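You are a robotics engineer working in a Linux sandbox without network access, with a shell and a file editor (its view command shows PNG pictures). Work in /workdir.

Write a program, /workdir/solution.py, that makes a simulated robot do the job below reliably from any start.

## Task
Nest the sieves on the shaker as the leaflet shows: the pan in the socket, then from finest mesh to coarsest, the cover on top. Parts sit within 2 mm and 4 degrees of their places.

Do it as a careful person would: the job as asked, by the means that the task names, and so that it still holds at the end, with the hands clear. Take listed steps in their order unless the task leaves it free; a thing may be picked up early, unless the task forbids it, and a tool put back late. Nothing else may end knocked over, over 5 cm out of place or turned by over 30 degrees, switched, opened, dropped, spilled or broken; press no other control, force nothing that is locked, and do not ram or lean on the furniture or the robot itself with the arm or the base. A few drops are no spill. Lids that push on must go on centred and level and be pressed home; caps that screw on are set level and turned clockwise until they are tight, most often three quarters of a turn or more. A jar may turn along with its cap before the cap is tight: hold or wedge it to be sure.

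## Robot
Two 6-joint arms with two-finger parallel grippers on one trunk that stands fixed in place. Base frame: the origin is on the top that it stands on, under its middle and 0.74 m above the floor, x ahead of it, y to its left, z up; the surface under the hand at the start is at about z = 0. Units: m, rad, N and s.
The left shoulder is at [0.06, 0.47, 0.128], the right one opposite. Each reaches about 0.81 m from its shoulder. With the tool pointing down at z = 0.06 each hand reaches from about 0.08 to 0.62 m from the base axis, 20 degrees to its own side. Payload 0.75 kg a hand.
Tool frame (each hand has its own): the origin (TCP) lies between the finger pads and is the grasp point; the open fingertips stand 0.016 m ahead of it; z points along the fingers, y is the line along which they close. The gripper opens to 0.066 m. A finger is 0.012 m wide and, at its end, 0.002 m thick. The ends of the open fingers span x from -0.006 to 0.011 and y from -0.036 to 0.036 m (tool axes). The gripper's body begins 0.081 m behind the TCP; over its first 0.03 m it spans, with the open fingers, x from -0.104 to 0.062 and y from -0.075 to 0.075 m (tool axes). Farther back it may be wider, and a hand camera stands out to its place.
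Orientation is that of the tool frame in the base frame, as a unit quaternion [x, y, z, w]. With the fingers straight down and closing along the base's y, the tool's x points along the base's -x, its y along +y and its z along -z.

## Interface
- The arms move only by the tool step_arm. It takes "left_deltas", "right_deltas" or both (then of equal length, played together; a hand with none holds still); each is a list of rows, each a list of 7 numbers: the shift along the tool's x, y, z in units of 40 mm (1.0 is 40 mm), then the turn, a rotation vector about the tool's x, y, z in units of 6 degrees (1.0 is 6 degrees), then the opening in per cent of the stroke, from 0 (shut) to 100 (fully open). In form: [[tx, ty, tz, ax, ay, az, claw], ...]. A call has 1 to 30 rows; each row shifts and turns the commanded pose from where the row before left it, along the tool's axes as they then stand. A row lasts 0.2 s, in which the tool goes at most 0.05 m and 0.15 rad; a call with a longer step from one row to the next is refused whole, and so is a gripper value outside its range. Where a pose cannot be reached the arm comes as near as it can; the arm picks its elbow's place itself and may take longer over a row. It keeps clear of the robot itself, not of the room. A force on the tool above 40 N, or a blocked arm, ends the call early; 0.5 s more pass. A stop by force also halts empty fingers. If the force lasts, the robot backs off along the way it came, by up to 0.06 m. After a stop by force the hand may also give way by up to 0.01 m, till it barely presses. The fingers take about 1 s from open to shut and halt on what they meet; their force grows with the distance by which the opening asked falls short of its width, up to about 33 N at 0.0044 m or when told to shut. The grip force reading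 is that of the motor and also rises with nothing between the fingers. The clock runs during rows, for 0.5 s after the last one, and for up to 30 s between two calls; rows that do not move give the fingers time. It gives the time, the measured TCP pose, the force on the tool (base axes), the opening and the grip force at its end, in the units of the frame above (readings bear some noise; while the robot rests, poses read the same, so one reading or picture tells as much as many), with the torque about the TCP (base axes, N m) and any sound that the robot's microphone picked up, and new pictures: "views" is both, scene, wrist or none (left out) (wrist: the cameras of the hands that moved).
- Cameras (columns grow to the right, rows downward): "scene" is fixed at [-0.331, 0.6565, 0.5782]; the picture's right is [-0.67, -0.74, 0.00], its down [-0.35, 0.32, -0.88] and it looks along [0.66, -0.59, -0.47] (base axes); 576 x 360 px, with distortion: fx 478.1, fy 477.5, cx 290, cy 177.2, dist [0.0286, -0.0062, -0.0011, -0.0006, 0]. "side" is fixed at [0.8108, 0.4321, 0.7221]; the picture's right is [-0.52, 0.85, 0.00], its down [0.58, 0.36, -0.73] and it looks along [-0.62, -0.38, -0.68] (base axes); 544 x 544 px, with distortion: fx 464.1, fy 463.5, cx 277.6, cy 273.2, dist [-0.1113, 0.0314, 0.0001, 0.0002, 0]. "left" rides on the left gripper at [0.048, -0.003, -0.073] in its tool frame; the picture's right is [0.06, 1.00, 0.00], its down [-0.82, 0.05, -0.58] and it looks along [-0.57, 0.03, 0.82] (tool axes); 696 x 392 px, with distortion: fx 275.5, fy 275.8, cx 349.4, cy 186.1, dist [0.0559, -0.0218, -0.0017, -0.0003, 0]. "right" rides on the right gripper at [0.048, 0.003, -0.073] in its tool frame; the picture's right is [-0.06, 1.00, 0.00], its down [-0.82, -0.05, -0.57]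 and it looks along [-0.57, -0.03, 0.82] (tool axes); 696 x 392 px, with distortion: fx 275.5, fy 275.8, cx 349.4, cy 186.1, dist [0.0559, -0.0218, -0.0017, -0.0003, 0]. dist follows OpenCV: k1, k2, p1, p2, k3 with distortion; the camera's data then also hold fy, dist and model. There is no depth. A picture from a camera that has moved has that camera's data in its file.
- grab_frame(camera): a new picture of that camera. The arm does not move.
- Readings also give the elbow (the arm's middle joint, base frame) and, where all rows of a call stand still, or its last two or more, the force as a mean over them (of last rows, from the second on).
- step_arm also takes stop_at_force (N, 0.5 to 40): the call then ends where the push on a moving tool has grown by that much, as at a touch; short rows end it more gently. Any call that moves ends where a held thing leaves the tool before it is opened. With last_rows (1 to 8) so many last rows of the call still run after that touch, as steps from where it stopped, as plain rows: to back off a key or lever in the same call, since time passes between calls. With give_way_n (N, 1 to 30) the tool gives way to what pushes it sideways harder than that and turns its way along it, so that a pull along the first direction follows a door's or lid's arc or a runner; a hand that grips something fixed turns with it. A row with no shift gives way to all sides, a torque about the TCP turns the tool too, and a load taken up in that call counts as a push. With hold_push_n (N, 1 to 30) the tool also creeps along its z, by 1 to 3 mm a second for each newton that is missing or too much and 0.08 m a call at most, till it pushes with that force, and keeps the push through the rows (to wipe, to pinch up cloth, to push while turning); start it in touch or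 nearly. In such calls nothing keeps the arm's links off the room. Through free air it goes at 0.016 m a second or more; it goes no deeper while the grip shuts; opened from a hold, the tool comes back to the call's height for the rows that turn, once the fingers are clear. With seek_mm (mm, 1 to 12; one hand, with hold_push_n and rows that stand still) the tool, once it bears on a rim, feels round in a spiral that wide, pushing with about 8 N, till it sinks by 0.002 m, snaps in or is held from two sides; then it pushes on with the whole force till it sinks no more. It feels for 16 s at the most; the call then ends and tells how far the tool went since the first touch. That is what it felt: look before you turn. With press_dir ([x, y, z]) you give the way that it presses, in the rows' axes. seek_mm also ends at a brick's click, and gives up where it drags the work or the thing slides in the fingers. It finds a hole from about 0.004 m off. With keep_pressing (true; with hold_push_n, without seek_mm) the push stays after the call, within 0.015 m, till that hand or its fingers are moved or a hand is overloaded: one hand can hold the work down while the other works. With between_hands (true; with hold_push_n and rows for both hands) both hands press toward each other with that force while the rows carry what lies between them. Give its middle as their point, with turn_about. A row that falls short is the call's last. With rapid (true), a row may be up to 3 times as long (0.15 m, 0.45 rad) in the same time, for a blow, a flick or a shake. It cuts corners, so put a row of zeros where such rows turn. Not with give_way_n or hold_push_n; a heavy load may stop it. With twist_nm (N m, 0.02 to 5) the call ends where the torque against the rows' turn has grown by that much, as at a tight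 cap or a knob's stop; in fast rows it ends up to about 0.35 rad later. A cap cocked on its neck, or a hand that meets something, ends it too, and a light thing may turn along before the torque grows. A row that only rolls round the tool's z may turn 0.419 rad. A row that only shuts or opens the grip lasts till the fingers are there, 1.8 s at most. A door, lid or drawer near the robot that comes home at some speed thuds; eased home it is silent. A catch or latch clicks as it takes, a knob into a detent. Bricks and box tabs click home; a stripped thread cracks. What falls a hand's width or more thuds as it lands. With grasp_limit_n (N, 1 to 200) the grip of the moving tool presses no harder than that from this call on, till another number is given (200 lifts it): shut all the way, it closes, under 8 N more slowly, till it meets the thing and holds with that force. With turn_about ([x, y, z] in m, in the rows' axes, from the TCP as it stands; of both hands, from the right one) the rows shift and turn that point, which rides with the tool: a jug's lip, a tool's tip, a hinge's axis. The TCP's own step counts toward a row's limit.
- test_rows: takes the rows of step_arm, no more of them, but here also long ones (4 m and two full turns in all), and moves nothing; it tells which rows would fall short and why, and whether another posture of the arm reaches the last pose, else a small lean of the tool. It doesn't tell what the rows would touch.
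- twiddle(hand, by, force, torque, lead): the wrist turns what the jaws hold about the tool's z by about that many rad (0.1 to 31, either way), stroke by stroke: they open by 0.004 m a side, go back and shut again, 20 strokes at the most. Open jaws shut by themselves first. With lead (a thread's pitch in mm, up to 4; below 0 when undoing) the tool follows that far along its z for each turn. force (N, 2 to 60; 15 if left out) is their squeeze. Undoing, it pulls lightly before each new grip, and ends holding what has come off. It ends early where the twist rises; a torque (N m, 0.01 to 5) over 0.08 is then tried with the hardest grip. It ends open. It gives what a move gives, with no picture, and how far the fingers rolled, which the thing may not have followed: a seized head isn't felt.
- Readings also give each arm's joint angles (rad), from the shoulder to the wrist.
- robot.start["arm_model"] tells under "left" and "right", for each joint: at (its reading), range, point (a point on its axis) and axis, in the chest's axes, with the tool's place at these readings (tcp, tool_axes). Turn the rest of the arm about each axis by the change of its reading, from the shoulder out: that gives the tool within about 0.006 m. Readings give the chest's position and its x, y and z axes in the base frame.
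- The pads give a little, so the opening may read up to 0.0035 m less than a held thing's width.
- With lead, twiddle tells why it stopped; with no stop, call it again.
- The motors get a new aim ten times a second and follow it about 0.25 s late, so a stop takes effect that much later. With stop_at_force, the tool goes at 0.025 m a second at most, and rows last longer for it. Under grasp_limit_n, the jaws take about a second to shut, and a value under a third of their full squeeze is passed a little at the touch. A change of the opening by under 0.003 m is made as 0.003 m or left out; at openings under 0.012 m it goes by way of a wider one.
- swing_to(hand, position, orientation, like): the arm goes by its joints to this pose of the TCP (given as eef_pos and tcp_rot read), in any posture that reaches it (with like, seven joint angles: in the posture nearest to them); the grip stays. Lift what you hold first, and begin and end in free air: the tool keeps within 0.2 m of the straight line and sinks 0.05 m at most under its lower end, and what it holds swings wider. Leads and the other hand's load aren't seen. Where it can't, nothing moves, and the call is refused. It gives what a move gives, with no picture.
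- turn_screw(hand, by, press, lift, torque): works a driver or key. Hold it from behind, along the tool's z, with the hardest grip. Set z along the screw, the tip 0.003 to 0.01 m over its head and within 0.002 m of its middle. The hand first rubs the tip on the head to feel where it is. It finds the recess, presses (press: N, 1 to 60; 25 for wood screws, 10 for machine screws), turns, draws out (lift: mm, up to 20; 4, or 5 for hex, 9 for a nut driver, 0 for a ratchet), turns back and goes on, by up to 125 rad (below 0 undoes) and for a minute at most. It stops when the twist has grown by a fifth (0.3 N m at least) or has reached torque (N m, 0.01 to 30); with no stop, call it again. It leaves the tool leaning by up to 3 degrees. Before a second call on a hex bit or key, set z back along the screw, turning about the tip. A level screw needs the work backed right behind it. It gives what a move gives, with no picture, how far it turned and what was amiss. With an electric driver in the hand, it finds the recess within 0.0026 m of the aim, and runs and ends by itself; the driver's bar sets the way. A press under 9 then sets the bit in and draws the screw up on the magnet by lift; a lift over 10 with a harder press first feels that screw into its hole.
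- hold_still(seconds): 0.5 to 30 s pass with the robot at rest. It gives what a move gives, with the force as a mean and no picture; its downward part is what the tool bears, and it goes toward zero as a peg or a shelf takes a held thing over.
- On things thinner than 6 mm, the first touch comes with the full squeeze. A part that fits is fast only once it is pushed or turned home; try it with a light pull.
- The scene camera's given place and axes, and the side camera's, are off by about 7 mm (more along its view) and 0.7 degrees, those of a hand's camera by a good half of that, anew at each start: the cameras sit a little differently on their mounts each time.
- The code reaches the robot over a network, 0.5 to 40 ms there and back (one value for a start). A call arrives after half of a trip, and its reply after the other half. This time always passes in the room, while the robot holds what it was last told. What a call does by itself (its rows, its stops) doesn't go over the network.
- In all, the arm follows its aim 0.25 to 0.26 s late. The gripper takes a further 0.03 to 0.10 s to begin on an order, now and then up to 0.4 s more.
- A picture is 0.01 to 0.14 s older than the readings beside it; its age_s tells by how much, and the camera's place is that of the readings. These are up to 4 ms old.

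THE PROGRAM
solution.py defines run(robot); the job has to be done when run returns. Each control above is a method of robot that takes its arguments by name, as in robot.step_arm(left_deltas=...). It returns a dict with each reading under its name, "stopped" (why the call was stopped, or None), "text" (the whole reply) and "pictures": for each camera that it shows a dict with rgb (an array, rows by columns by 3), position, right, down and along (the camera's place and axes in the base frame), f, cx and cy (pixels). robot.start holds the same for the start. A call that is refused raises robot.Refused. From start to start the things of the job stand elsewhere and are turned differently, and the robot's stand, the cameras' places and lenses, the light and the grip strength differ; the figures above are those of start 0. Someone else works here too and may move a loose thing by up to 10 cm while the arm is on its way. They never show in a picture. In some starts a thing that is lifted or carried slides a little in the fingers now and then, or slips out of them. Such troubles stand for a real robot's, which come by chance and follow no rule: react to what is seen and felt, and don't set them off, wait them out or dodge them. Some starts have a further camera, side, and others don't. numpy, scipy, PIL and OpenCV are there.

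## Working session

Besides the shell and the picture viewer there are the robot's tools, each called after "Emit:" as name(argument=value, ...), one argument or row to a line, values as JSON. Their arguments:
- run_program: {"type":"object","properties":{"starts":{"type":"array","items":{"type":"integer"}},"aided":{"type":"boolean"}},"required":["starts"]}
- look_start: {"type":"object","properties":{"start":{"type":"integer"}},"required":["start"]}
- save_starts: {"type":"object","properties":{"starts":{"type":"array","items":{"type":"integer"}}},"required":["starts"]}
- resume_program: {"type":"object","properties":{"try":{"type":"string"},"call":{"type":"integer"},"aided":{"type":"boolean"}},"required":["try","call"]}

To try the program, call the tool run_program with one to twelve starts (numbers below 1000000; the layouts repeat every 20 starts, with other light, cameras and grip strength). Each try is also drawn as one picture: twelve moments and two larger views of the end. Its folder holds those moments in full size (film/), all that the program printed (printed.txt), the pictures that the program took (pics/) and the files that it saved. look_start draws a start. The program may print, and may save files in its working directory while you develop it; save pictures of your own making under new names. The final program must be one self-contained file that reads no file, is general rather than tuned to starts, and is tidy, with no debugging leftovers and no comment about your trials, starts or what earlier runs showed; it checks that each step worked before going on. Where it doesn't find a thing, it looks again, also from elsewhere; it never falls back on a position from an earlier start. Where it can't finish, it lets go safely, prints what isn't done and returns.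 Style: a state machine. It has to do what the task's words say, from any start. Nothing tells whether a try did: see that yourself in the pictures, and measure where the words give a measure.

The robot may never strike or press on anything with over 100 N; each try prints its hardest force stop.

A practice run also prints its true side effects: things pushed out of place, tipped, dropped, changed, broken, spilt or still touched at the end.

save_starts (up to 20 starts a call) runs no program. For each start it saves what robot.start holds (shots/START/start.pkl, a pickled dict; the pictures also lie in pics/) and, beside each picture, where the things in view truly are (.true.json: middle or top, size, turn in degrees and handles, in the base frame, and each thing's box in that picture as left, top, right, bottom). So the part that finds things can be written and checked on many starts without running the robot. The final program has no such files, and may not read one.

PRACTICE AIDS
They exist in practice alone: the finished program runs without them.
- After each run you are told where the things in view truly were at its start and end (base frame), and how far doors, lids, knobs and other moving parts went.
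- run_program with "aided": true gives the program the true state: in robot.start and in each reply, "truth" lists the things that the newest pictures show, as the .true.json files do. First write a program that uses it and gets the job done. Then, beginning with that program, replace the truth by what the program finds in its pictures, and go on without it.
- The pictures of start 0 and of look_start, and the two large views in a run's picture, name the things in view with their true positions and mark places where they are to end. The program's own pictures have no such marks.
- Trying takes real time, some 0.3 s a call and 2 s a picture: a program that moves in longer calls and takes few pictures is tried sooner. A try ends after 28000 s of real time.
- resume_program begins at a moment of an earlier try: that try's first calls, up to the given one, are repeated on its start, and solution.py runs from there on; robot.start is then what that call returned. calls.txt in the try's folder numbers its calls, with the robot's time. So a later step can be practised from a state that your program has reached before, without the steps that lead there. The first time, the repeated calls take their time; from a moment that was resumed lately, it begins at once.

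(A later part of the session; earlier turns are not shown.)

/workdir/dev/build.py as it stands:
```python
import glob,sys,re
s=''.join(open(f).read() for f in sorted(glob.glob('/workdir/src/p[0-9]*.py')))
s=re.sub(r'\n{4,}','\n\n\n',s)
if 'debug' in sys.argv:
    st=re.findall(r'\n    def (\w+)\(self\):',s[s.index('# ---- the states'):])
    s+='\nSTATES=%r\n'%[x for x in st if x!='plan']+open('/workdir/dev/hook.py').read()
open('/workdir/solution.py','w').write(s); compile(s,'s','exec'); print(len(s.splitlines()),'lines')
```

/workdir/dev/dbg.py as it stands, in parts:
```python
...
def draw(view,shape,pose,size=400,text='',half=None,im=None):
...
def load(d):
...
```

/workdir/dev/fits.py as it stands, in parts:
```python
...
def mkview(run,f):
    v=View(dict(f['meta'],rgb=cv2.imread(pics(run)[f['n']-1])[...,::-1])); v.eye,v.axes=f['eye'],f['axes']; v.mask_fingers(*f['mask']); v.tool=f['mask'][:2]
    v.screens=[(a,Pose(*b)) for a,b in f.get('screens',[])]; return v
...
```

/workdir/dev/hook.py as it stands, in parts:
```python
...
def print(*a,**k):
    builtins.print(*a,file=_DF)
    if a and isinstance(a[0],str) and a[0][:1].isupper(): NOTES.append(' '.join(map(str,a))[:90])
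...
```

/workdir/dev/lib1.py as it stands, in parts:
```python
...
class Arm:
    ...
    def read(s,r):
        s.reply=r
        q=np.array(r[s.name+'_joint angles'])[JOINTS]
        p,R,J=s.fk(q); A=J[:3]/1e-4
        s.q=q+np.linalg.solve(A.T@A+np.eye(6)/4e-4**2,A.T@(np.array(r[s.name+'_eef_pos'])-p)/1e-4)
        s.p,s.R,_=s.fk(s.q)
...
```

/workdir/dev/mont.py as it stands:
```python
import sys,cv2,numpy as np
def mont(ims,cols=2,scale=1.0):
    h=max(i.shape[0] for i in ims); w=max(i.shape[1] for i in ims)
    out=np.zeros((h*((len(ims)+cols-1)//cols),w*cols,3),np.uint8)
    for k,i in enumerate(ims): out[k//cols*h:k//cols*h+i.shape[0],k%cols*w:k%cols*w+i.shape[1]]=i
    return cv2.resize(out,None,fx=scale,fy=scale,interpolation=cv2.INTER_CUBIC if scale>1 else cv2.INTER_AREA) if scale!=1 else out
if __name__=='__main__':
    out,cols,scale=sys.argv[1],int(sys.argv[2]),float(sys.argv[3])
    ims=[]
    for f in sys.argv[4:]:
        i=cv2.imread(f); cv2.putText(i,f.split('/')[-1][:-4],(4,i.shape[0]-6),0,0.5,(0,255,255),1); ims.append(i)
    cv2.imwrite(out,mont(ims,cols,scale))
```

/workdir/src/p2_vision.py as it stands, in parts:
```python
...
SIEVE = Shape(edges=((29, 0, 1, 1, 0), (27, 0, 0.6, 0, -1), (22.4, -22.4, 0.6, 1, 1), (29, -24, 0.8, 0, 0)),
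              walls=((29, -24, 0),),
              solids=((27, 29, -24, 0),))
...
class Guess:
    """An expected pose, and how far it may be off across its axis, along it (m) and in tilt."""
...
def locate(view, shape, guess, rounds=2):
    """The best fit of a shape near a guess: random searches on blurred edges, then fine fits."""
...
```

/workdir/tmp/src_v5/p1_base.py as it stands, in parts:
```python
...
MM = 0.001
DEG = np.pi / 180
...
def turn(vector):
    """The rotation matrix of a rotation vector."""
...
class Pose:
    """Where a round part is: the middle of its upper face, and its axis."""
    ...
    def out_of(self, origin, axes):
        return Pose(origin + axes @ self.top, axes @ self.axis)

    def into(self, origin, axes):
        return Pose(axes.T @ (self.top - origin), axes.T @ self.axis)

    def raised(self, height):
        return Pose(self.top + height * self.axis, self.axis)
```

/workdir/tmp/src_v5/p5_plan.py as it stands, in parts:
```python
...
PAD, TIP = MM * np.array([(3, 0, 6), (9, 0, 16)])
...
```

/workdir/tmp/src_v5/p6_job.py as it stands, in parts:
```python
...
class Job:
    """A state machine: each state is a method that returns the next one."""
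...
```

```bash
cd /workdir && cat src/p5_plan.py; cat dev/hook.py; cat dev/refit.py dev/ed.py dev/fits.py dev/brief.py
```

```text
# ---------------------------------------------------------------- planning

@dataclass(frozen=True)
class Kind:
    """How a kind of part is held and seated (m)."""
    shape: Shape
    width: float    # between the fingers
    crest: float    # its highest point, over its upper face
    tips: float     # the fingertips in the grip, over its upper face
    rise: float     # its upper face when seated, over that of what it sits in
    dip: float      # how far it then reaches into that
    slack: float    # how well the arm has to centre it once it is in; the socket guides the pan
    hull: tuple     # solids, as in a shape, that hide what lies behind it


PAN_KIND = Kind(PAN, 58 * MM, 0.0, -15.5 * MM, 19 * MM, 12 * MM, 3 * MM, ((0, 30, -32, 1),))
SIEVE_KIND = Kind(SIEVE, 58 * MM, 0.0, -19 * MM, 24 * MM, 7 * MM, 0.45 * MM, ((0, 30, -25, 1), (0, 27, -32, 0)))
COVER_KIND = Kind(COVER, 18 * MM, 17 * MM, 4.5 * MM, 3 * MM, 7 * MM, 0.45 * MM, ((0, 30, -4, 1), (0, 27, -11, 0)))

# From the bottom up: the pan, the 63, 90, 125, 180, 250, 355 and 500 micron sieves, the cover.
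NEST = ("pan", "purple", "blue", "green", "yellow", "orange", "red", "black", "cover")
KINDS = {name: {"pan": PAN_KIND, "cover": COVER_KIND}.get(name, SIEVE_KIND) for name in NEST}

# In the tool frame: the middle of the pads, the fingertips' lower corner, points on the outside of the open hand.
PAD, TIP = MM * np.array([(3, 0, 6), (9, 0, 16)])
HAND = MM * np.array(
    [(x, side * y, z) for side in (-1, 1)
     for xs, y, z in (((-3, 10), 36, 16), ((-5, 13), 39, 3), ((-7, 16), 43, -12), ((-10, 21), 48, -30),
                      ((-14, 28), 65, -55), ((-25, 10, 45), 75, -81), ((-25, 45), 75, -111), ((-104, -60, 62), 25, -81),
                      ((-104, 62), 25, -111), ((55,), 15, -65), ((-40, 40), 35, -150), ((-40, 40), 35, -200))
     for x in xs])


LINK_RADIUS = 0.06  # of the forearm and the wrist, with an allowance for their sag


def gaps(points, posts):
    """The distance from each point to the table or the nearest upright cylinder (x, y, radius, top)."""
    aside = norm(points[:, None, :2] - posts[:, :2]) - posts[:, 2]
    above = points[:, None, 2] - posts[:, 3]
    outside = np.hypot(np.maximum(aside, 0), np.maximum(above, 0))
    return np.minimum((outside + np.minimum(np.maximum(aside, above), 0)).min(1), points[:, 2] + 0.006)


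def clearance(arm, joints, posts, load=np.zeros((0, 3))):
    """How near the hand, its load and the arm from the elbow on come to anything."""
    origin, axes, points, _ = arm.chain.links(joints)
    links = np.vstack([np.linspace(points[2], points[4], 12), np.linspace(points[4], origin - 0.13 * axes[:, 2], 4)])
    return min(gaps(origin + np.vstack([HAND, load]) @ axes.T, posts).min(), gaps(links, posts).min() - LINK_RADIUS)


def grip_for(kind, lean):
    """Where a part belongs in the tool frame when the tool leans so far from the part's axis."""
    axis = np.array([-np.sin(lean), 0, -np.cos(lean)])
    return Pose(PAD + ((TIP - PAD) @ axis - kind.tips) * axis, axis)


def tool_for(grip, goal, heading):
    """The tool pose that puts a part, held with this grip, at a goal."""
    axes = pointing(heading, np.arctan2(-grip.axis[0], -grip.axis[2]))
    axes = turn(swing(axes @ grip.axis, UP)) @ axes
    axes = turn(swing(UP, goal.axis)) @ axes
    return goal.top - axes @ grip.top, axes


def hover_for(origin, axes, axis):
    """The pose before a grasp from which the camera sees the whole part."""
    return origin + 0.028 * axis - 0.025 * axes[:, 2], axes


@dataclass(frozen=True)
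class Grasp:
    cost: float
    arm: Arm
    heading: float
    grip: Pose


def plan_grasp(arm, kind, pose, seat, posts, tried):
    """The best heading and lean with which an arm can both take a part and bring it to its seat."""
    chain, options = arm.chain, []
    past_nest = arm.side * (pose.top - seat.top)[1] < -0.06
    for lean in np.arange(15, 51, 5) * DEG:
        grip = grip_for(kind, lean)
        over_seat = chain.solve(*tool_for(grip, seat.raised(0.035), chain.heading(seat.top)))
        if chain.ease(over_seat) < 0:
            continue
        # A stretched arm sags and overshoots; leaning the tool lets the elbow bend.
        strain = (max(0.3 - chain.ease(over_seat), 0) / 0.15) ** 2 + (max(1 - chain.bend(over_seat), 0) / 0.2) ** 2
        for swerve in np.arange(-120, 121, 10) * DEG:
            heading = chain.heading(pose.top) + swerve
            origin, axes = tool_for(grip, pose, heading)
            postures = [chain.solve(*tool) for tool in ((origin, axes), hover_for(origin, axes, pose.axis))]
            ease = min(chain.ease(joints) for joints in postures)
            if ease < 0:
                continue
            room = min(clearance(arm, joints, posts) for joints in postures)
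            cost = (((lean - 25 * DEG) / (20 * DEG)) ** 2 + (swerve / (60 * DEG)) ** 2 + strain + 15 * past_nest
                    + (max(0.3 - ease, 0) / 0.15) ** 2 + (max(0.018 - room, 0) / 0.006) ** 2
                    + 30 * max(-axes[0, 2] - 0.1, 0) ** 2
                    + sum(2 * np.exp(-((heading - old.heading) / (25 * DEG)) ** 2) for old in tried if old.arm is arm))
            options.append(Grasp(cost, arm, heading, grip))
    return min(options, key=lambda option: option.cost, default=None)


def plan_look(arm, point, distance, posts):
    """A posture whose camera looks down on a point, as steeply as the arm can."""
    chain, options = arm.chain, []
    for lean in np.arange(-10, 46, 5) * DEG:
        for swerve in np.arange(-90, 91, 30) * DEG:
            axes = pointing(chain.heading(point) + swerve, lean)
            joints = chain.solve(point - axes @ (arm.mount[0] + distance * unit(np.array([-0.38, 0, 1]))), axes)
            ease = chain.ease(joints)
            if ease > 0:
                room = clearance(arm, joints, posts)
                options.append((lean + 0.5 * abs(swerve) + 2 * max(0.2 - ease, 0) + 100 * max(0.03 - room, 0), joints))
    return min(options, key=lambda option: option[0])[1] if options else None


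def plan_side_look(arm, socket, posts):
    """A posture whose camera sees the nest from the side, about at right angles to the other hand's view."""
    options = []
    for heading in -arm.side * np.arange(45, 81, 5) * DEG:
        joints = arm.chain.solve(socket + turn(UP * heading) @ [-0.13, 0, 0.15], pointing(heading, 30 * DEG))
        room, ease = clearance(arm, joints, posts), arm.chain.ease(joints)
        options.append((abs(heading) + 2 * max(0.2 - ease, 0) + 100 * max(0.035 - room, 0), joints))
    return min(options, key=lambda option: option[0])[1]


def plan_route(arm, goal, posts, load):
    """Postures that lead to a goal, by way of higher or nearer ones where things are in the way."""
    chain = arm.chain

    def detours(joints):
        origin, axes = chain.pose(joints)
        inward = unit((chain.shoulder - origin) * [1, 1, 0])
        vias = [chain.solve(origin + up * UP + back * inward, axes)
                for up, back in ((0.05, 0), (0.12, 0), (0.03, 0.08), (0.1, 0.12), (0.22, 0.05))]
        return [[]] + [[via] for via in vias if chain.ease(via) > -0.05]

    legs = {}

    def cost(route):
        for a, b in zip(route, route[1:]):
            if (id(a), id(b)) not in legs:
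                length = norm(chain.pose(a)[0] - chain.pose(b)[0]) + 0.1 * norm(a - b)
                steps = np.linspace(a, b, int(length / 0.02) + 3)[1:-1]
                rooms = np.array([clearance(arm, joints, posts, load) for joints in steps])
                legs[id(a), id(b)] = 0.05 + length + 300 * (np.maximum(0.035 - rooms, 0) ** 2).sum()
        return sum(legs[id(a), id(b)] for a, b in zip(route, route[1:]))

    here = arm.joints
    if cost([here, goal]) < 0.07 + norm(chain.pose(here)[0] - chain.pose(goal)[0]) + 0.1 * norm(here - goal):
        return [goal]
    firsts, lasts = detours(here), detours(goal)
    return min(([here] + first + last + [goal] for first in firsts for last in lasts), key=cost)[1:]



# ======== development hooks
import pickle, time, traceback, builtins
_DF=open('debug.txt','w',buffering=1); NOTES=[]
def print(*a,**k):
    builtins.print(*a,file=_DF)
    if a and isinstance(a[0],str) and a[0][:1].isupper(): NOTES.append(' '.join(map(str,a))[:90])
np.set_printoptions(precision=1, suppress=True, linewidth=200)
LOG=dict(fits=[],moves=[],truth=[]); ST=dict(n=0,state='',truth={},job=None,quiet=0)
def _short(n): return n.split()[0] if 'test' in n else n.split()[-1]
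_shoot=Arm.shoot
def shoot(s):
    g=s.robot.grab_frame
    class R:
        def grab_frame(_,camera):
            r=g(camera=camera); ST['n']+=1; r['pictures'][camera]['n']=ST['n']
            ST['truth']={_short(t['name']):t for t in r.get('truth') or []}; LOG['truth'].append(ST['truth']); return r
    rb=s.robot; s.robot=R()
    try: return _shoot(s)
    finally: s.robot=rb
Arm.shoot=shoot
_vi=View.__init__
def vi(s,picture,*a): _vi(s,picture,*a); s.n=picture.get('n',0); s.meta={k:v for k,v in picture.items() if k!='rgb'}
View.__init__=vi
_mask=View.mask_fingers
def mask(s,*a): s.maskargs=a; _mask(s,*a)
View.mask_fingers=mask
_locate=locate
SH={id(v):k for k,v in list(globals().items()) if isinstance(v,Shape)}
def locate(view,shape,guess,*a,**k):
    f=_locate(view,shape,guess,*a,**k)
    if not ST['quiet']:
        P=lambda p:(p.top,p.axis); j=ST['job']
        LOG['fits'].append(dict(n=view.n,state=ST['state'],name=NEST[min(j.level,8)],shape=SH.get(id(shape)),meta=view.meta,eye=view.eye,axes=view.axes,mask=view.maskargs,screens=[(a,P(b)) for a,b in view.screens],guess=(P(guess.pose),guess.across,guess.along,guess.tilt),fit=P(f.pose),match=f.match,shown=f.shown,arm=view.arm.name))
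        print('   fit#%d pic%d %s m%.2f s%.2f d'%(len(LOG['fits'])-1,view.n,SH.get(id(shape)),f.match,f.shown),(f.pose.top-guess.pose.top)/MM,'tilt',f.pose.axis[:2]/DEG,'tool',f.pose.into(*view.tool).top/MM)
    return f
def quiet(fn):
    def w(*a,**k):
        ST['quiet']+=1
        try: return fn(*a,**k)
        finally: ST['quiet']-=1
    return w
_scan=quiet(Job.scan)
def scan(s,view,*a):
    r=_scan(s,view,*a); print('   scan pic',view.n,{n:round(float(f.match),2) for n,f in r.items()},'socket' in s.world.latest)
    LOG.setdefault('scans',[]).append(dict(n=view.n,meta=view.meta,eye=view.eye,axes=view.axes,mask=view.maskargs,level=s.level,arm=view.arm.name)); return r
Job.scan=scan
_nudge=Arm.nudge
def nudge(s,shift,*a,**k):
    p=s.pose[0]; _nudge(s,shift,*a,**k); j=ST['job']; h=turn(UP*s.chain.heading(p)).T; ex=''
    if j.held and ST['state'] in('lower',): ex='err %s'%(h@(j.held.out_of(*s.pose).top-j.target.top)/MM)
    print('     nudge',h@shift/MM,(a[0]/DEG if a else ''),'got',h@(s.pose[0]-p)/MM,'lag',((s.chain.solve(*s.aim)-s.read)*1000).round(),ex)
Arm.nudge=nudge
_tj=Arm.turn_joints
def tj(s,dq):
    p=s.pose[0]; _tj(s,dq); j=ST['job']; h=turn(UP*s.chain.heading(p)).T; ex=''
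    if j.held and ST['state'] in('lower',): ex='err %s'%(h@(j.held.out_of(*s.pose).top-j.target.top)/MM)
    print('     nudge dq',(dq*1000).round(),'got',h@(s.pose[0]-p)/MM,'lag',((s.chain.solve(*s.aim)-s.read)*1000).round(),ex)
Arm.turn_joints=tj
_play=Arm.play
def play(s,aims):
    r0=s.read; a0=s.chain.solve(*s.aim); way=[s.chain.solve(*a) for a in aims[-3:]]
    try: _play(s,aims)
    finally: LOG['moves'].append(dict(state=ST['state'],arm=s.name,a0=a0,r0=r0,aim=s.chain.solve(*s.aim),read=s.read,way=way,n=len(aims),held=bool(ST['job'].held),off=s.offsets))
Arm.play=play
_travel=Arm.travel
def travel(s,ps):
    _travel(s,ps); print('     travel',len(ps),'to',s.chain.pose(ps[-1])[0]/MM,'short',(s.pose[0]-s.chain.pose(ps[-1])[0])/MM)
Arm.travel=travel
_record=World.record
def record(s,name,view,pose,*a,**k):
    _record(s,name,view,pose,*a,**k); x=s.sightings[-1]
    LOG.setdefault('sight',[]).append(dict(name=name,arm=x.arm.name,read=x.read,seen=(x.seen.top,x.seen.axis),track=x.track,upright=x.upright,n=view.n,state=ST['state'],level=ST['job'].level,shift=x.arm.shift))
World.record=record
def tr(n):
    t=ST['truth'].get(n); return (np.round(np.array(t['centre'])*1000).astype(int).tolist(),t['tilt']) if t else None
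def wrap(name):
    fn=getattr(Job,name)
    def w(s):
        ST['state']=name; ST['job']=s; t0=time.process_time()
        print('>',name,NEST[min(s.level,8)],s.arm and s.arm.name,'try',s.spent[s.level]); ST.setdefault('path',[]).append(name)
        r=fn(s)
        if name in('choose',) and s.grasp: print('   grasp cost %.1f lean %.0f swerve %.0f'%(s.grasp.cost,np.arctan2(-s.grasp.grip.axis[0],-s.grasp.grip.axis[2])/DEG,(s.grasp.heading-s.grasp.arm.chain.heading(s.world.sightings[-1].pose.top))/DEG),'offsets',s.arm.offsets/DEG)
        if name in('align','lower','release') and ST['truth']:
            l=s.level; print('   truth',NEST[l],tr(NEST[l]),'on',tr(NEST[l-1] if l else 'shaker'))
        if name=='gauge' and s.name in s.astray:
            T={}
            for t in LOG['truth']: T.update(t)
            tru=(np.array(T[s.name]['centre'])-T['shaker']['centre'])[:2]/MM if s.name in T and 'shaker' in T else None
            print('   gauge',s.name,s.astray[s.name][:2]/MM,'true',tru); ST.setdefault('gauges',[]).append(round(float(norm(s.astray[s.name])/MM),1))
            LOG.setdefault('gauge',[]).append(dict(name=s.name,astray=s.astray[s.name],base=s.astray.get(s.base),true=tru,low=ST.get('low')))
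        if name=='lower' and s.held: ST['low']=dict(arm=s.arm.name,err=s.held.out_of(*s.arm.pose).top-s.target.top,axis=s.held.out_of(*s.arm.pose).axis,h=s.arm.chain.heading(s.target.top),n=ST['n']); print('   final err',ST['low']['err']/MM)
        if name=='grip': print('   opening',s.arm.opening)
        return r
    w.__name__=name; setattr(Job,name,w)
for _n in STATES: wrap(_n)
_so=side_offset
def side_offset(v,socket,shape,height):
    r=_so(v,socket,shape,height); print('   side pic%d %s off %.2f m%.2f'%(v.n,v.arm.name,r[1]/MM,r[2]))
    LOG.setdefault('side',[]).append(dict(n=v.n,meta=v.meta,eye=v.eye,axes=v.axes,mask=v.maskargs,arm=v.arm.name,socket=socket,level=ST['job'].level)); return r
def run(robot):
    j=Job(robot); ST['job']=j; LOG['start']={k:({c:{a:b for a,b in p.items() if a!='rgb'} for c,p in v.items()} if k=='pictures' else v) for k,v in robot.start.items()}
    try:
        j.run()
    except Exception: traceback.print_exc(file=__import__('sys').stdout)
    finally:
        pickle.dump(LOG,open('log.pkl','wb'))
        odd=Counter(p for p in ST['path'] if p in('shift','search','retry','inspect','withdraw','lost','set_down','recover','abandon'))
        builtins.print('END level',j.level,'pics',ST['n'],'cpu',round(time.process_time()),dict(odd),NOTES[:8],'gauges',ST.get('gauges'))
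import sys
args=sys.argv[1:]; __name__='x'
exec(open('/workdir/dev/fits.py').read())
for run in args:
    L=pickle.load(open(run+'/log.pkl','rb')); out=[]
    for i,f in enumerate(L['fits']):
        el=np.degrees(np.arcsin(unit(f['eye']-f['fit'][0])@f['fit'][1]))
        if abs(el)<13:
            v=mkview(run,f); g=Guess(Pose(*f['guess'][0]),*f['guess'][1:]); n=locate(v,globals()[f['shape']],g)
            out.append('%s#%d e%.0f %.2f>%.2f d%.1f t%.1f'%(f['state'][:3],i,el,f['match'],n.match,norm(n.pose.top-f['fit'][0])/MM,norm(n.pose.axis-f['fit'][1])/DEG))
    print(run[-2:],' | '.join(out))
def sub(f,a,b):
    s=open(f).read(); assert s.count(a)==1,(f,a,s.count(a)); open(f,'w').write(s.replace(a,b))
def cut(f,a,b,new):
    s=open(f).read(); i=s.index(a); j=s.index(b,i); open(f,'w').write(s[:i]+new+s[j:])
V,F,A,P,J,H=['/workdir/'+x for x in('src/p2_vision.py','src/p3_find.py','src/p4_arm.py','src/p5_plan.py','src/p6_job.py','dev/hook.py')]
# usage: fits.py run cols size fit#...   (whole picture with the fit drawn if size==0)
import sys,os
exec(open('/workdir/dev/dbg.py').read())
def pics(run): return [f for f in sorted(glob.glob(run+'/pics/*.png'),key=lambda f:int(os.path.basename(f).split('_')[0])) if not os.path.basename(f).startswith('000')]
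def mkview(run,f):
    v=View(dict(f['meta'],rgb=cv2.imread(pics(run)[f['n']-1])[...,::-1])); v.eye,v.axes=f['eye'],f['axes']; v.mask_fingers(*f['mask']); v.tool=f['mask'][:2]
    v.screens=[(a,Pose(*b)) for a,b in f.get('screens',[])]; return v
if __name__=='__main__':
    cols,size=int(sys.argv[1]),int(sys.argv[2]); ims=[]
    for a in sys.argv[3:]:
        if a.startswith('runs'): run=a; L=pickle.load(open(run+'/log.pkl','rb')); continue
        f=L['fits'][int(a)]; v=mkview(run,f); sh=globals()[f['shape']]; P=Pose(*f['fit']); txt='%s #%s %s m%.2f s%.2f'%(run.split('_')[-1],a,f['state'],f['match'],f['shown'])
        if size: ims.append(draw(v,sh,P,size,txt))
        else:
            im=(255*(v.image[...,::-1].clip(0,255)/255)**0.75).astype(np.uint8).copy(); pts,pix,nor,w,s,_=v.trace(sh,P.top[None],P.axis[None],48)
            for p,x,y in zip(pix[0],w[0],s[0]):
                if x>0 and y: cv2.circle(im,(int(p[0]*8),int(p[1]*8)),8,(255,0,255),-1,cv2.LINE_AA,3)
            cv2.putText(im,txt,(3,386),0,0.5,(0,255,255),1); ims.append(im)
    cv2.imwrite('/workdir/tmp/a.png',mont(ims,cols))
import sys,re
for run in sys.argv[1:]:
    out=[]; lean=''
    for line in open(run+'/debug.txt'):
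        m=re.search(r'grasp cost ([\d.]+) lean (\d+) swerve (-?\d+)',line)
        if m: lean=m.group(2)+'/'+m.group(3)
        if line.startswith('> '):
            _,st,name,arm=line.split()[:4]
            if st=='reach': out.append('%s:%s%s'%(name[:3],arm[0],lean))
            if st in('shift','retry','withdraw','lost','set_down','search','inspect'): out.append(st[:3].upper())
        m=re.search(r'gauge \w+ \[(.*?)\] true (.*)',line)
        if m: out.append('(%s)'%','.join(m.group(1).split()))
    print(run.split('start')[-1],' '.join(out))
```

```bash
cd /workdir && python3 dev/build.py && cat dev/dbg.py | head -30; ls runs | tail -25; grep -v nudge runs/018_start50/debug.txt | sed -n '/fit#3[0-9] /,/fit#48/p' | cut -c1-170 | head -60
```

```text
1395 lines
import pickle,sys,time,glob
sys.path.insert(0,'/workdir/dev')
from mont import mont
for f in sorted(glob.glob('/workdir/src/p[1-9]*.py')): exec(compile(open(f).read(),f,'exec'))
np.set_printoptions(precision=2,suppress=True,linewidth=200)
def draw(view,shape,pose,size=400,text='',half=None,im=None):
    pts,pix,nor,w,sh,_=view.trace(shape,pose.top[None],pose.axis[None],48)
    c=view.project(pose.top-pose.axis*0.008); half=half or view.scale(pose.top)*(48 if shape is not SOCKET else 65)
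    k=size/2/half; M=np.array([[k,0,size/2-k*c[0]],[0,k,size/2-k*c[1]]])
    if im is None: im=cv2.warpAffine((255*(view.image[...,::-1].clip(0,255)/255)**0.75).astype(np.uint8),M,(size,size),flags=cv2.INTER_CUBIC)
    for p,a,b in zip(pix[0],w[0],sh[0]):
        if a>0 and b:
            q=M@[*p,1]; cv2.circle(im,(int(q[0]*8),int(q[1]*8)),8,(255,0,255),-1,cv2.LINE_AA,3)
    cv2.putText(im,text,(3,size-6),0,0.45,(0,255,255),1)
    return im
def short(n): return n.split()[0] if 'test' in n else n.split()[-1]
def truthmap(T): return {short(t['name']):t for t in T or []}
def shape_of(n): return {'pan':PAN,'cover':COVER,'shaker':SOCKET}.get(n,SIEVE)
def true_top(n,t): return np.array(t['centre'])+UP*{'shaker':0.042,'cover':-0.0035}.get(n,0.0155)
def tool(l,h): return np.array(l[h+'_eef_pos']),Rotation.from_quat(l[h+'_tcp_rot']).as_matrix()
def load(d):
    L=pickle.load(open(d+'/log.pkl','rb')); sh={}
    for h in('left','right'):
        sh[h]=camera_shift([(l['pictures'][h],*tool(l,h)) for l in L if l['tag']=='start' or (l['tag']=='survey' and l['hand']==h)])
    out=[]
    for l in L[1:]:
        h=l['hand']; p,R=tool(l,h); v=View(l['pictures'][h],R@sh[h]); v.mask_fingers(p,R,l[h+'_opening']); out.append((l,v))
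    return out,sh
015_start31
015_start35
015_start37
015_start39
016_start13
017_start13
017_start14
017_start16
017_start20
017_start25
017_start31
017_start37
017_start39
018_start41
018_start42
018_start43
018_start44
018_start46
018_start47
018_start48
018_start49
018_start50
018_start52
018_start55
018_start58
   fit#30 pic38 SIEVE m0.77 s0.94 d [ 0.1 -0.5  0.4] tilt [0.1 0.1] tool [15.1 -0.1 19.1]
> grip green left try 1
   opening 0.0554
> lift green left try 1
   fit#31 pic39 SIEVE m0.75 s0.70 d [-0.1 -0.1 -0.5] tilt [-0.1 -1.1] tool [-2.2 -0.2  1.6]
> carry green left try 1
A move ended early: stopped in row 5 (left hand): the held thing left the tool; the commanded pose is now the measured one
> recover green left try 1
> lost green left try 2
The green part has left the fingers.
> withdraw green left try 2
> search green left try 2
     travel 1 to [273.9 222.6 244.3] short [-1.1  1.6 -5.3]
   scan pic 40 {'green': 0.8, 'orange': 0.75, 'cover': 0.88} True
> choose green left try 3
     travel 1 to [274.8 225.6 157.3] short [-0.4 -0.7 -0.4]
   scan pic 41 {'green': 0.85, 'orange': 0.76, 'cover': 0.84} True
   grasp cost 1.3 lean 45 swerve -19 offsets [ 0.8  0.1  0.2 -2.4 -0.8  3.5]
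> reach green left try 4
     travel 1 to [272.  240.6  84.4] short [-1.5  0.4 -7.4]
   fit#32 pic42 SIEVE m0.76 s1.00 d [-0.1 -0.6  0.2] tilt [0.1 0.1] tool [10.8  2.4 41.1]
   fit#33 pic43 SIEVE m0.77 s0.93 d [ 0.   0.1 -0.2] tilt [0.1 0. ] tool [15.9  0.2 20. ]
> grip green left try 4
   opening 0.0551
> lift green left try 4
   fit#34 pic44 SIEVE m0.53 s0.76 d [-0.9 -3.1  3.2] tilt [-0.3 -9.2] tool [-6.5 -1.1 -0.3]
   fit#35 pic44 SIEVE m0.38 s0.75 d [ 0.8 -3.   3.2] tilt [-0.6 -9.3] tool [-6.7  0.7 -0.1]
   fit#36 pic44 SIEVE m0.41 s0.69 d [ 1.2 -0.2  4.3] tilt [  8.1 -10.4] tool [-7.4  1.6 -0.6]
   fit#37 pic44 SIEVE m0.43 s0.67 d [0.1 0.9 4.1] tilt [0.7 8.1] tool [-2.2  0.8 -4.9]
   fit#38 pic44 SIEVE m0.33 s0.81 d [ 3.4 -3.5 -0.2] tilt [  5.8 -38.9] tool [-7.8  3.1  7.9]
   fit#39 pic44 SIEVE m0.28 s0.82 d [ 0.1 -0.4 -2.2] tilt [-7.4 23.3] tool [ 4.   0.5 -0.1]
> carry green left try 4
     travel 1 to [397.7 -43.2 201.2] short [  0.1   3.7 -14. ]
   fit#40 pic45 SIEVE m0.45 s0.74 d [-0.2  0.7  0.6] tilt [ 1.6 -0.7] tool [-6.6 -0.9 -1.2]
   fit#41 pic45 SIEVE m0.45 s0.77 d [ 0.2 -0.8 -0.4] tilt [5.  0.6] tool [-6.7 -1.3  0.5]
   fit#42 pic45 SIEVE m0.27 s0.77 d [ 0.7  4.2 -1.7] tilt [ 17.1 -27. ] tool [-4.9  1.9  1.9]
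   fit#43 pic45 SIEVE m0.38 s0.70 d [ 1.2 -0.3 -2.9] tilt [-2.5  9.2] tool [-2.2 -0.1 -0.6]
   fit#44 pic45 SIEVE m0.29 s0.81 d [ 1.6  5.3 -1.2] tilt [ 17.7 -29.4] tool [-5.4  3.3  5.1]
   fit#45 pic45 SIEVE m0.27 s0.81 d [ 1.2 -1.  -9.5] tilt [-13.7  19.9] tool [ 6.1 -0.1  2.2]
> lost green left try 4
> set_down green left try 4
     travel 1 to [275.4 224.5  79.6] short [-0.5  0.6 -8.5]
   fit#46 pic46 SIEVE m0.77 s1.00 d [-1.5 -2.4 -0.1] tilt [ 0.3 -0.1] tool [ 7.3  2.4 54.1]
> inspect green left try 4
     travel 1 to [323.2 -43.5 244. ] short [  0.5   2.7 -10.9]
   fit#47 pic47 SIEVE m0.20 s1.00 d [-0.4  0.9  0.6] tilt [-0.5  1.6] tool [-20.3  -2.7  76.4]
   fit#48 pic47 SIEVE m0.66 s1.00 d [ -0.2   0.5 -29.6] tilt [0.4 0.4] tool [-8.9 -2.7 97.8]
```

```bash
cd /workdir && cat > tmp/t1.py <<'E'
import sys
__name__='x'
exec(open('/workdir/dev/fits.py').read())
run='runs/018_start50'; L=pickle.load(open(run+'/log.pkl','rb'))
ims=[]
for k in (34,40):
    f=L['fits'][k]; v=mkview(run,f); held=Pose(*L['fits'][34]['guess'][0]).into(*L['fits'][34]['mask'][:2])
    best=None
    for error,angle,slide in [(3*MM,0,0)]+[(4*MM,*m) for m in Job.MISHAPS]:
        spin=turn([0,angle*DEG,0])
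        pose=held.raised(-slide*MM).out_of(PAD-spin@PAD,spin).out_of(*v.tool)
        n=locate(v,SIEVE,Guess(pose,error,error,error/0.025))
        print(k,angle,slide,'%.2f'%n.match,n.pose.into(*v.tool).top/MM,n.pose.axis[:2]/DEG)
        if best is None or n.match>best.match: best=n
    ims.append(draw(v,SIEVE,best.pose,450,'m%.2f'%best.match))
cv2.imwrite('tmp/a.png',mont(ims,2))
E
python3 tmp/t1.py
```

```text
34 0 0 0.54 [-6.53 -1.07 -0.32] [-0.3  -9.16]
34 0 0 0.55 [-6.61 -1.05 -0.22] [-0.28 -9.15]
34 0 8 0.71 [ 9.82 -0.02 12.5 ] [-0.12  0.02]
34 0 16 0.71 [ 9.82 -0.02 12.52] [-0.12  0.01]
34 20 0 0.38 [-5.14  0.46 -2.12] [  2.89 -17.53]
34 -20 0 0.43 [-2.19  0.78 -4.9 ] [0.67 8.1 ]
34 40 0 0.33 [-7.95  0.04 13.07] [  7.94 -39.33]
34 -40 0 0.28 [ 4.03  0.55 -0.07] [-7.38 23.29]
40 0 0 0.41 [-6.65 -1.3   0.44] [5.21 0.73]
40 0 0 0.52 [-7.97 -0.59  3.95] [2.04 3.15]
40 0 8 0.76 [ 9.84 -0.03 12.49] [-1.86  7.19]
40 0 16 0.76 [ 9.83 -0.03 12.51] [-1.87  7.19]
40 20 0 0.40 [-5.61  0.15  3.69] [ 7.49 -4.43]
40 -20 0 0.44 [-2.62  0.1   6.91] [-1.22  2.02]
40 40 0 0.32 [-6.13  1.5   8.83] [ 20.54 -27.5 ]
40 -40 0 0.27 [8.58 1.58 2.38] [-10.16  36.42]
```

View /workdir/tmp/a.png

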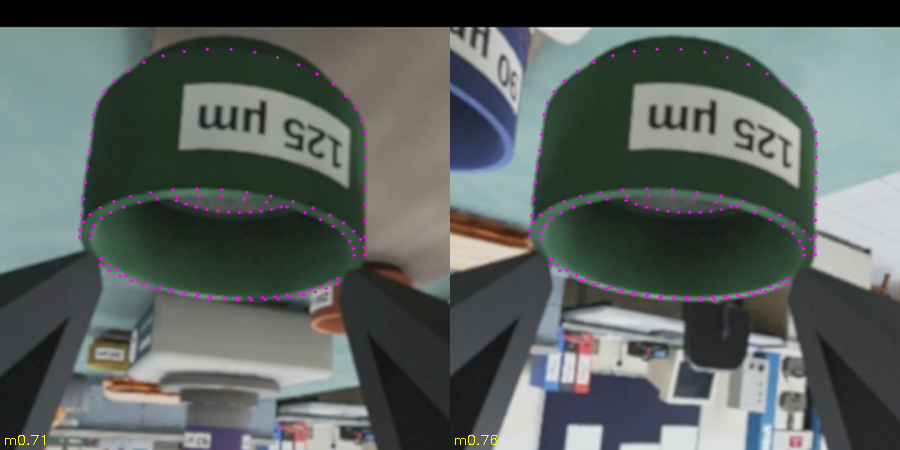

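```bash
cd /workdir && python3 dev/build.py && awk 'length>120' solution.py | wc -l && cp -r src tmp/src_v6 && cp solution.py tmp/solution_v6.py
```

```text
1395 lines
0
```

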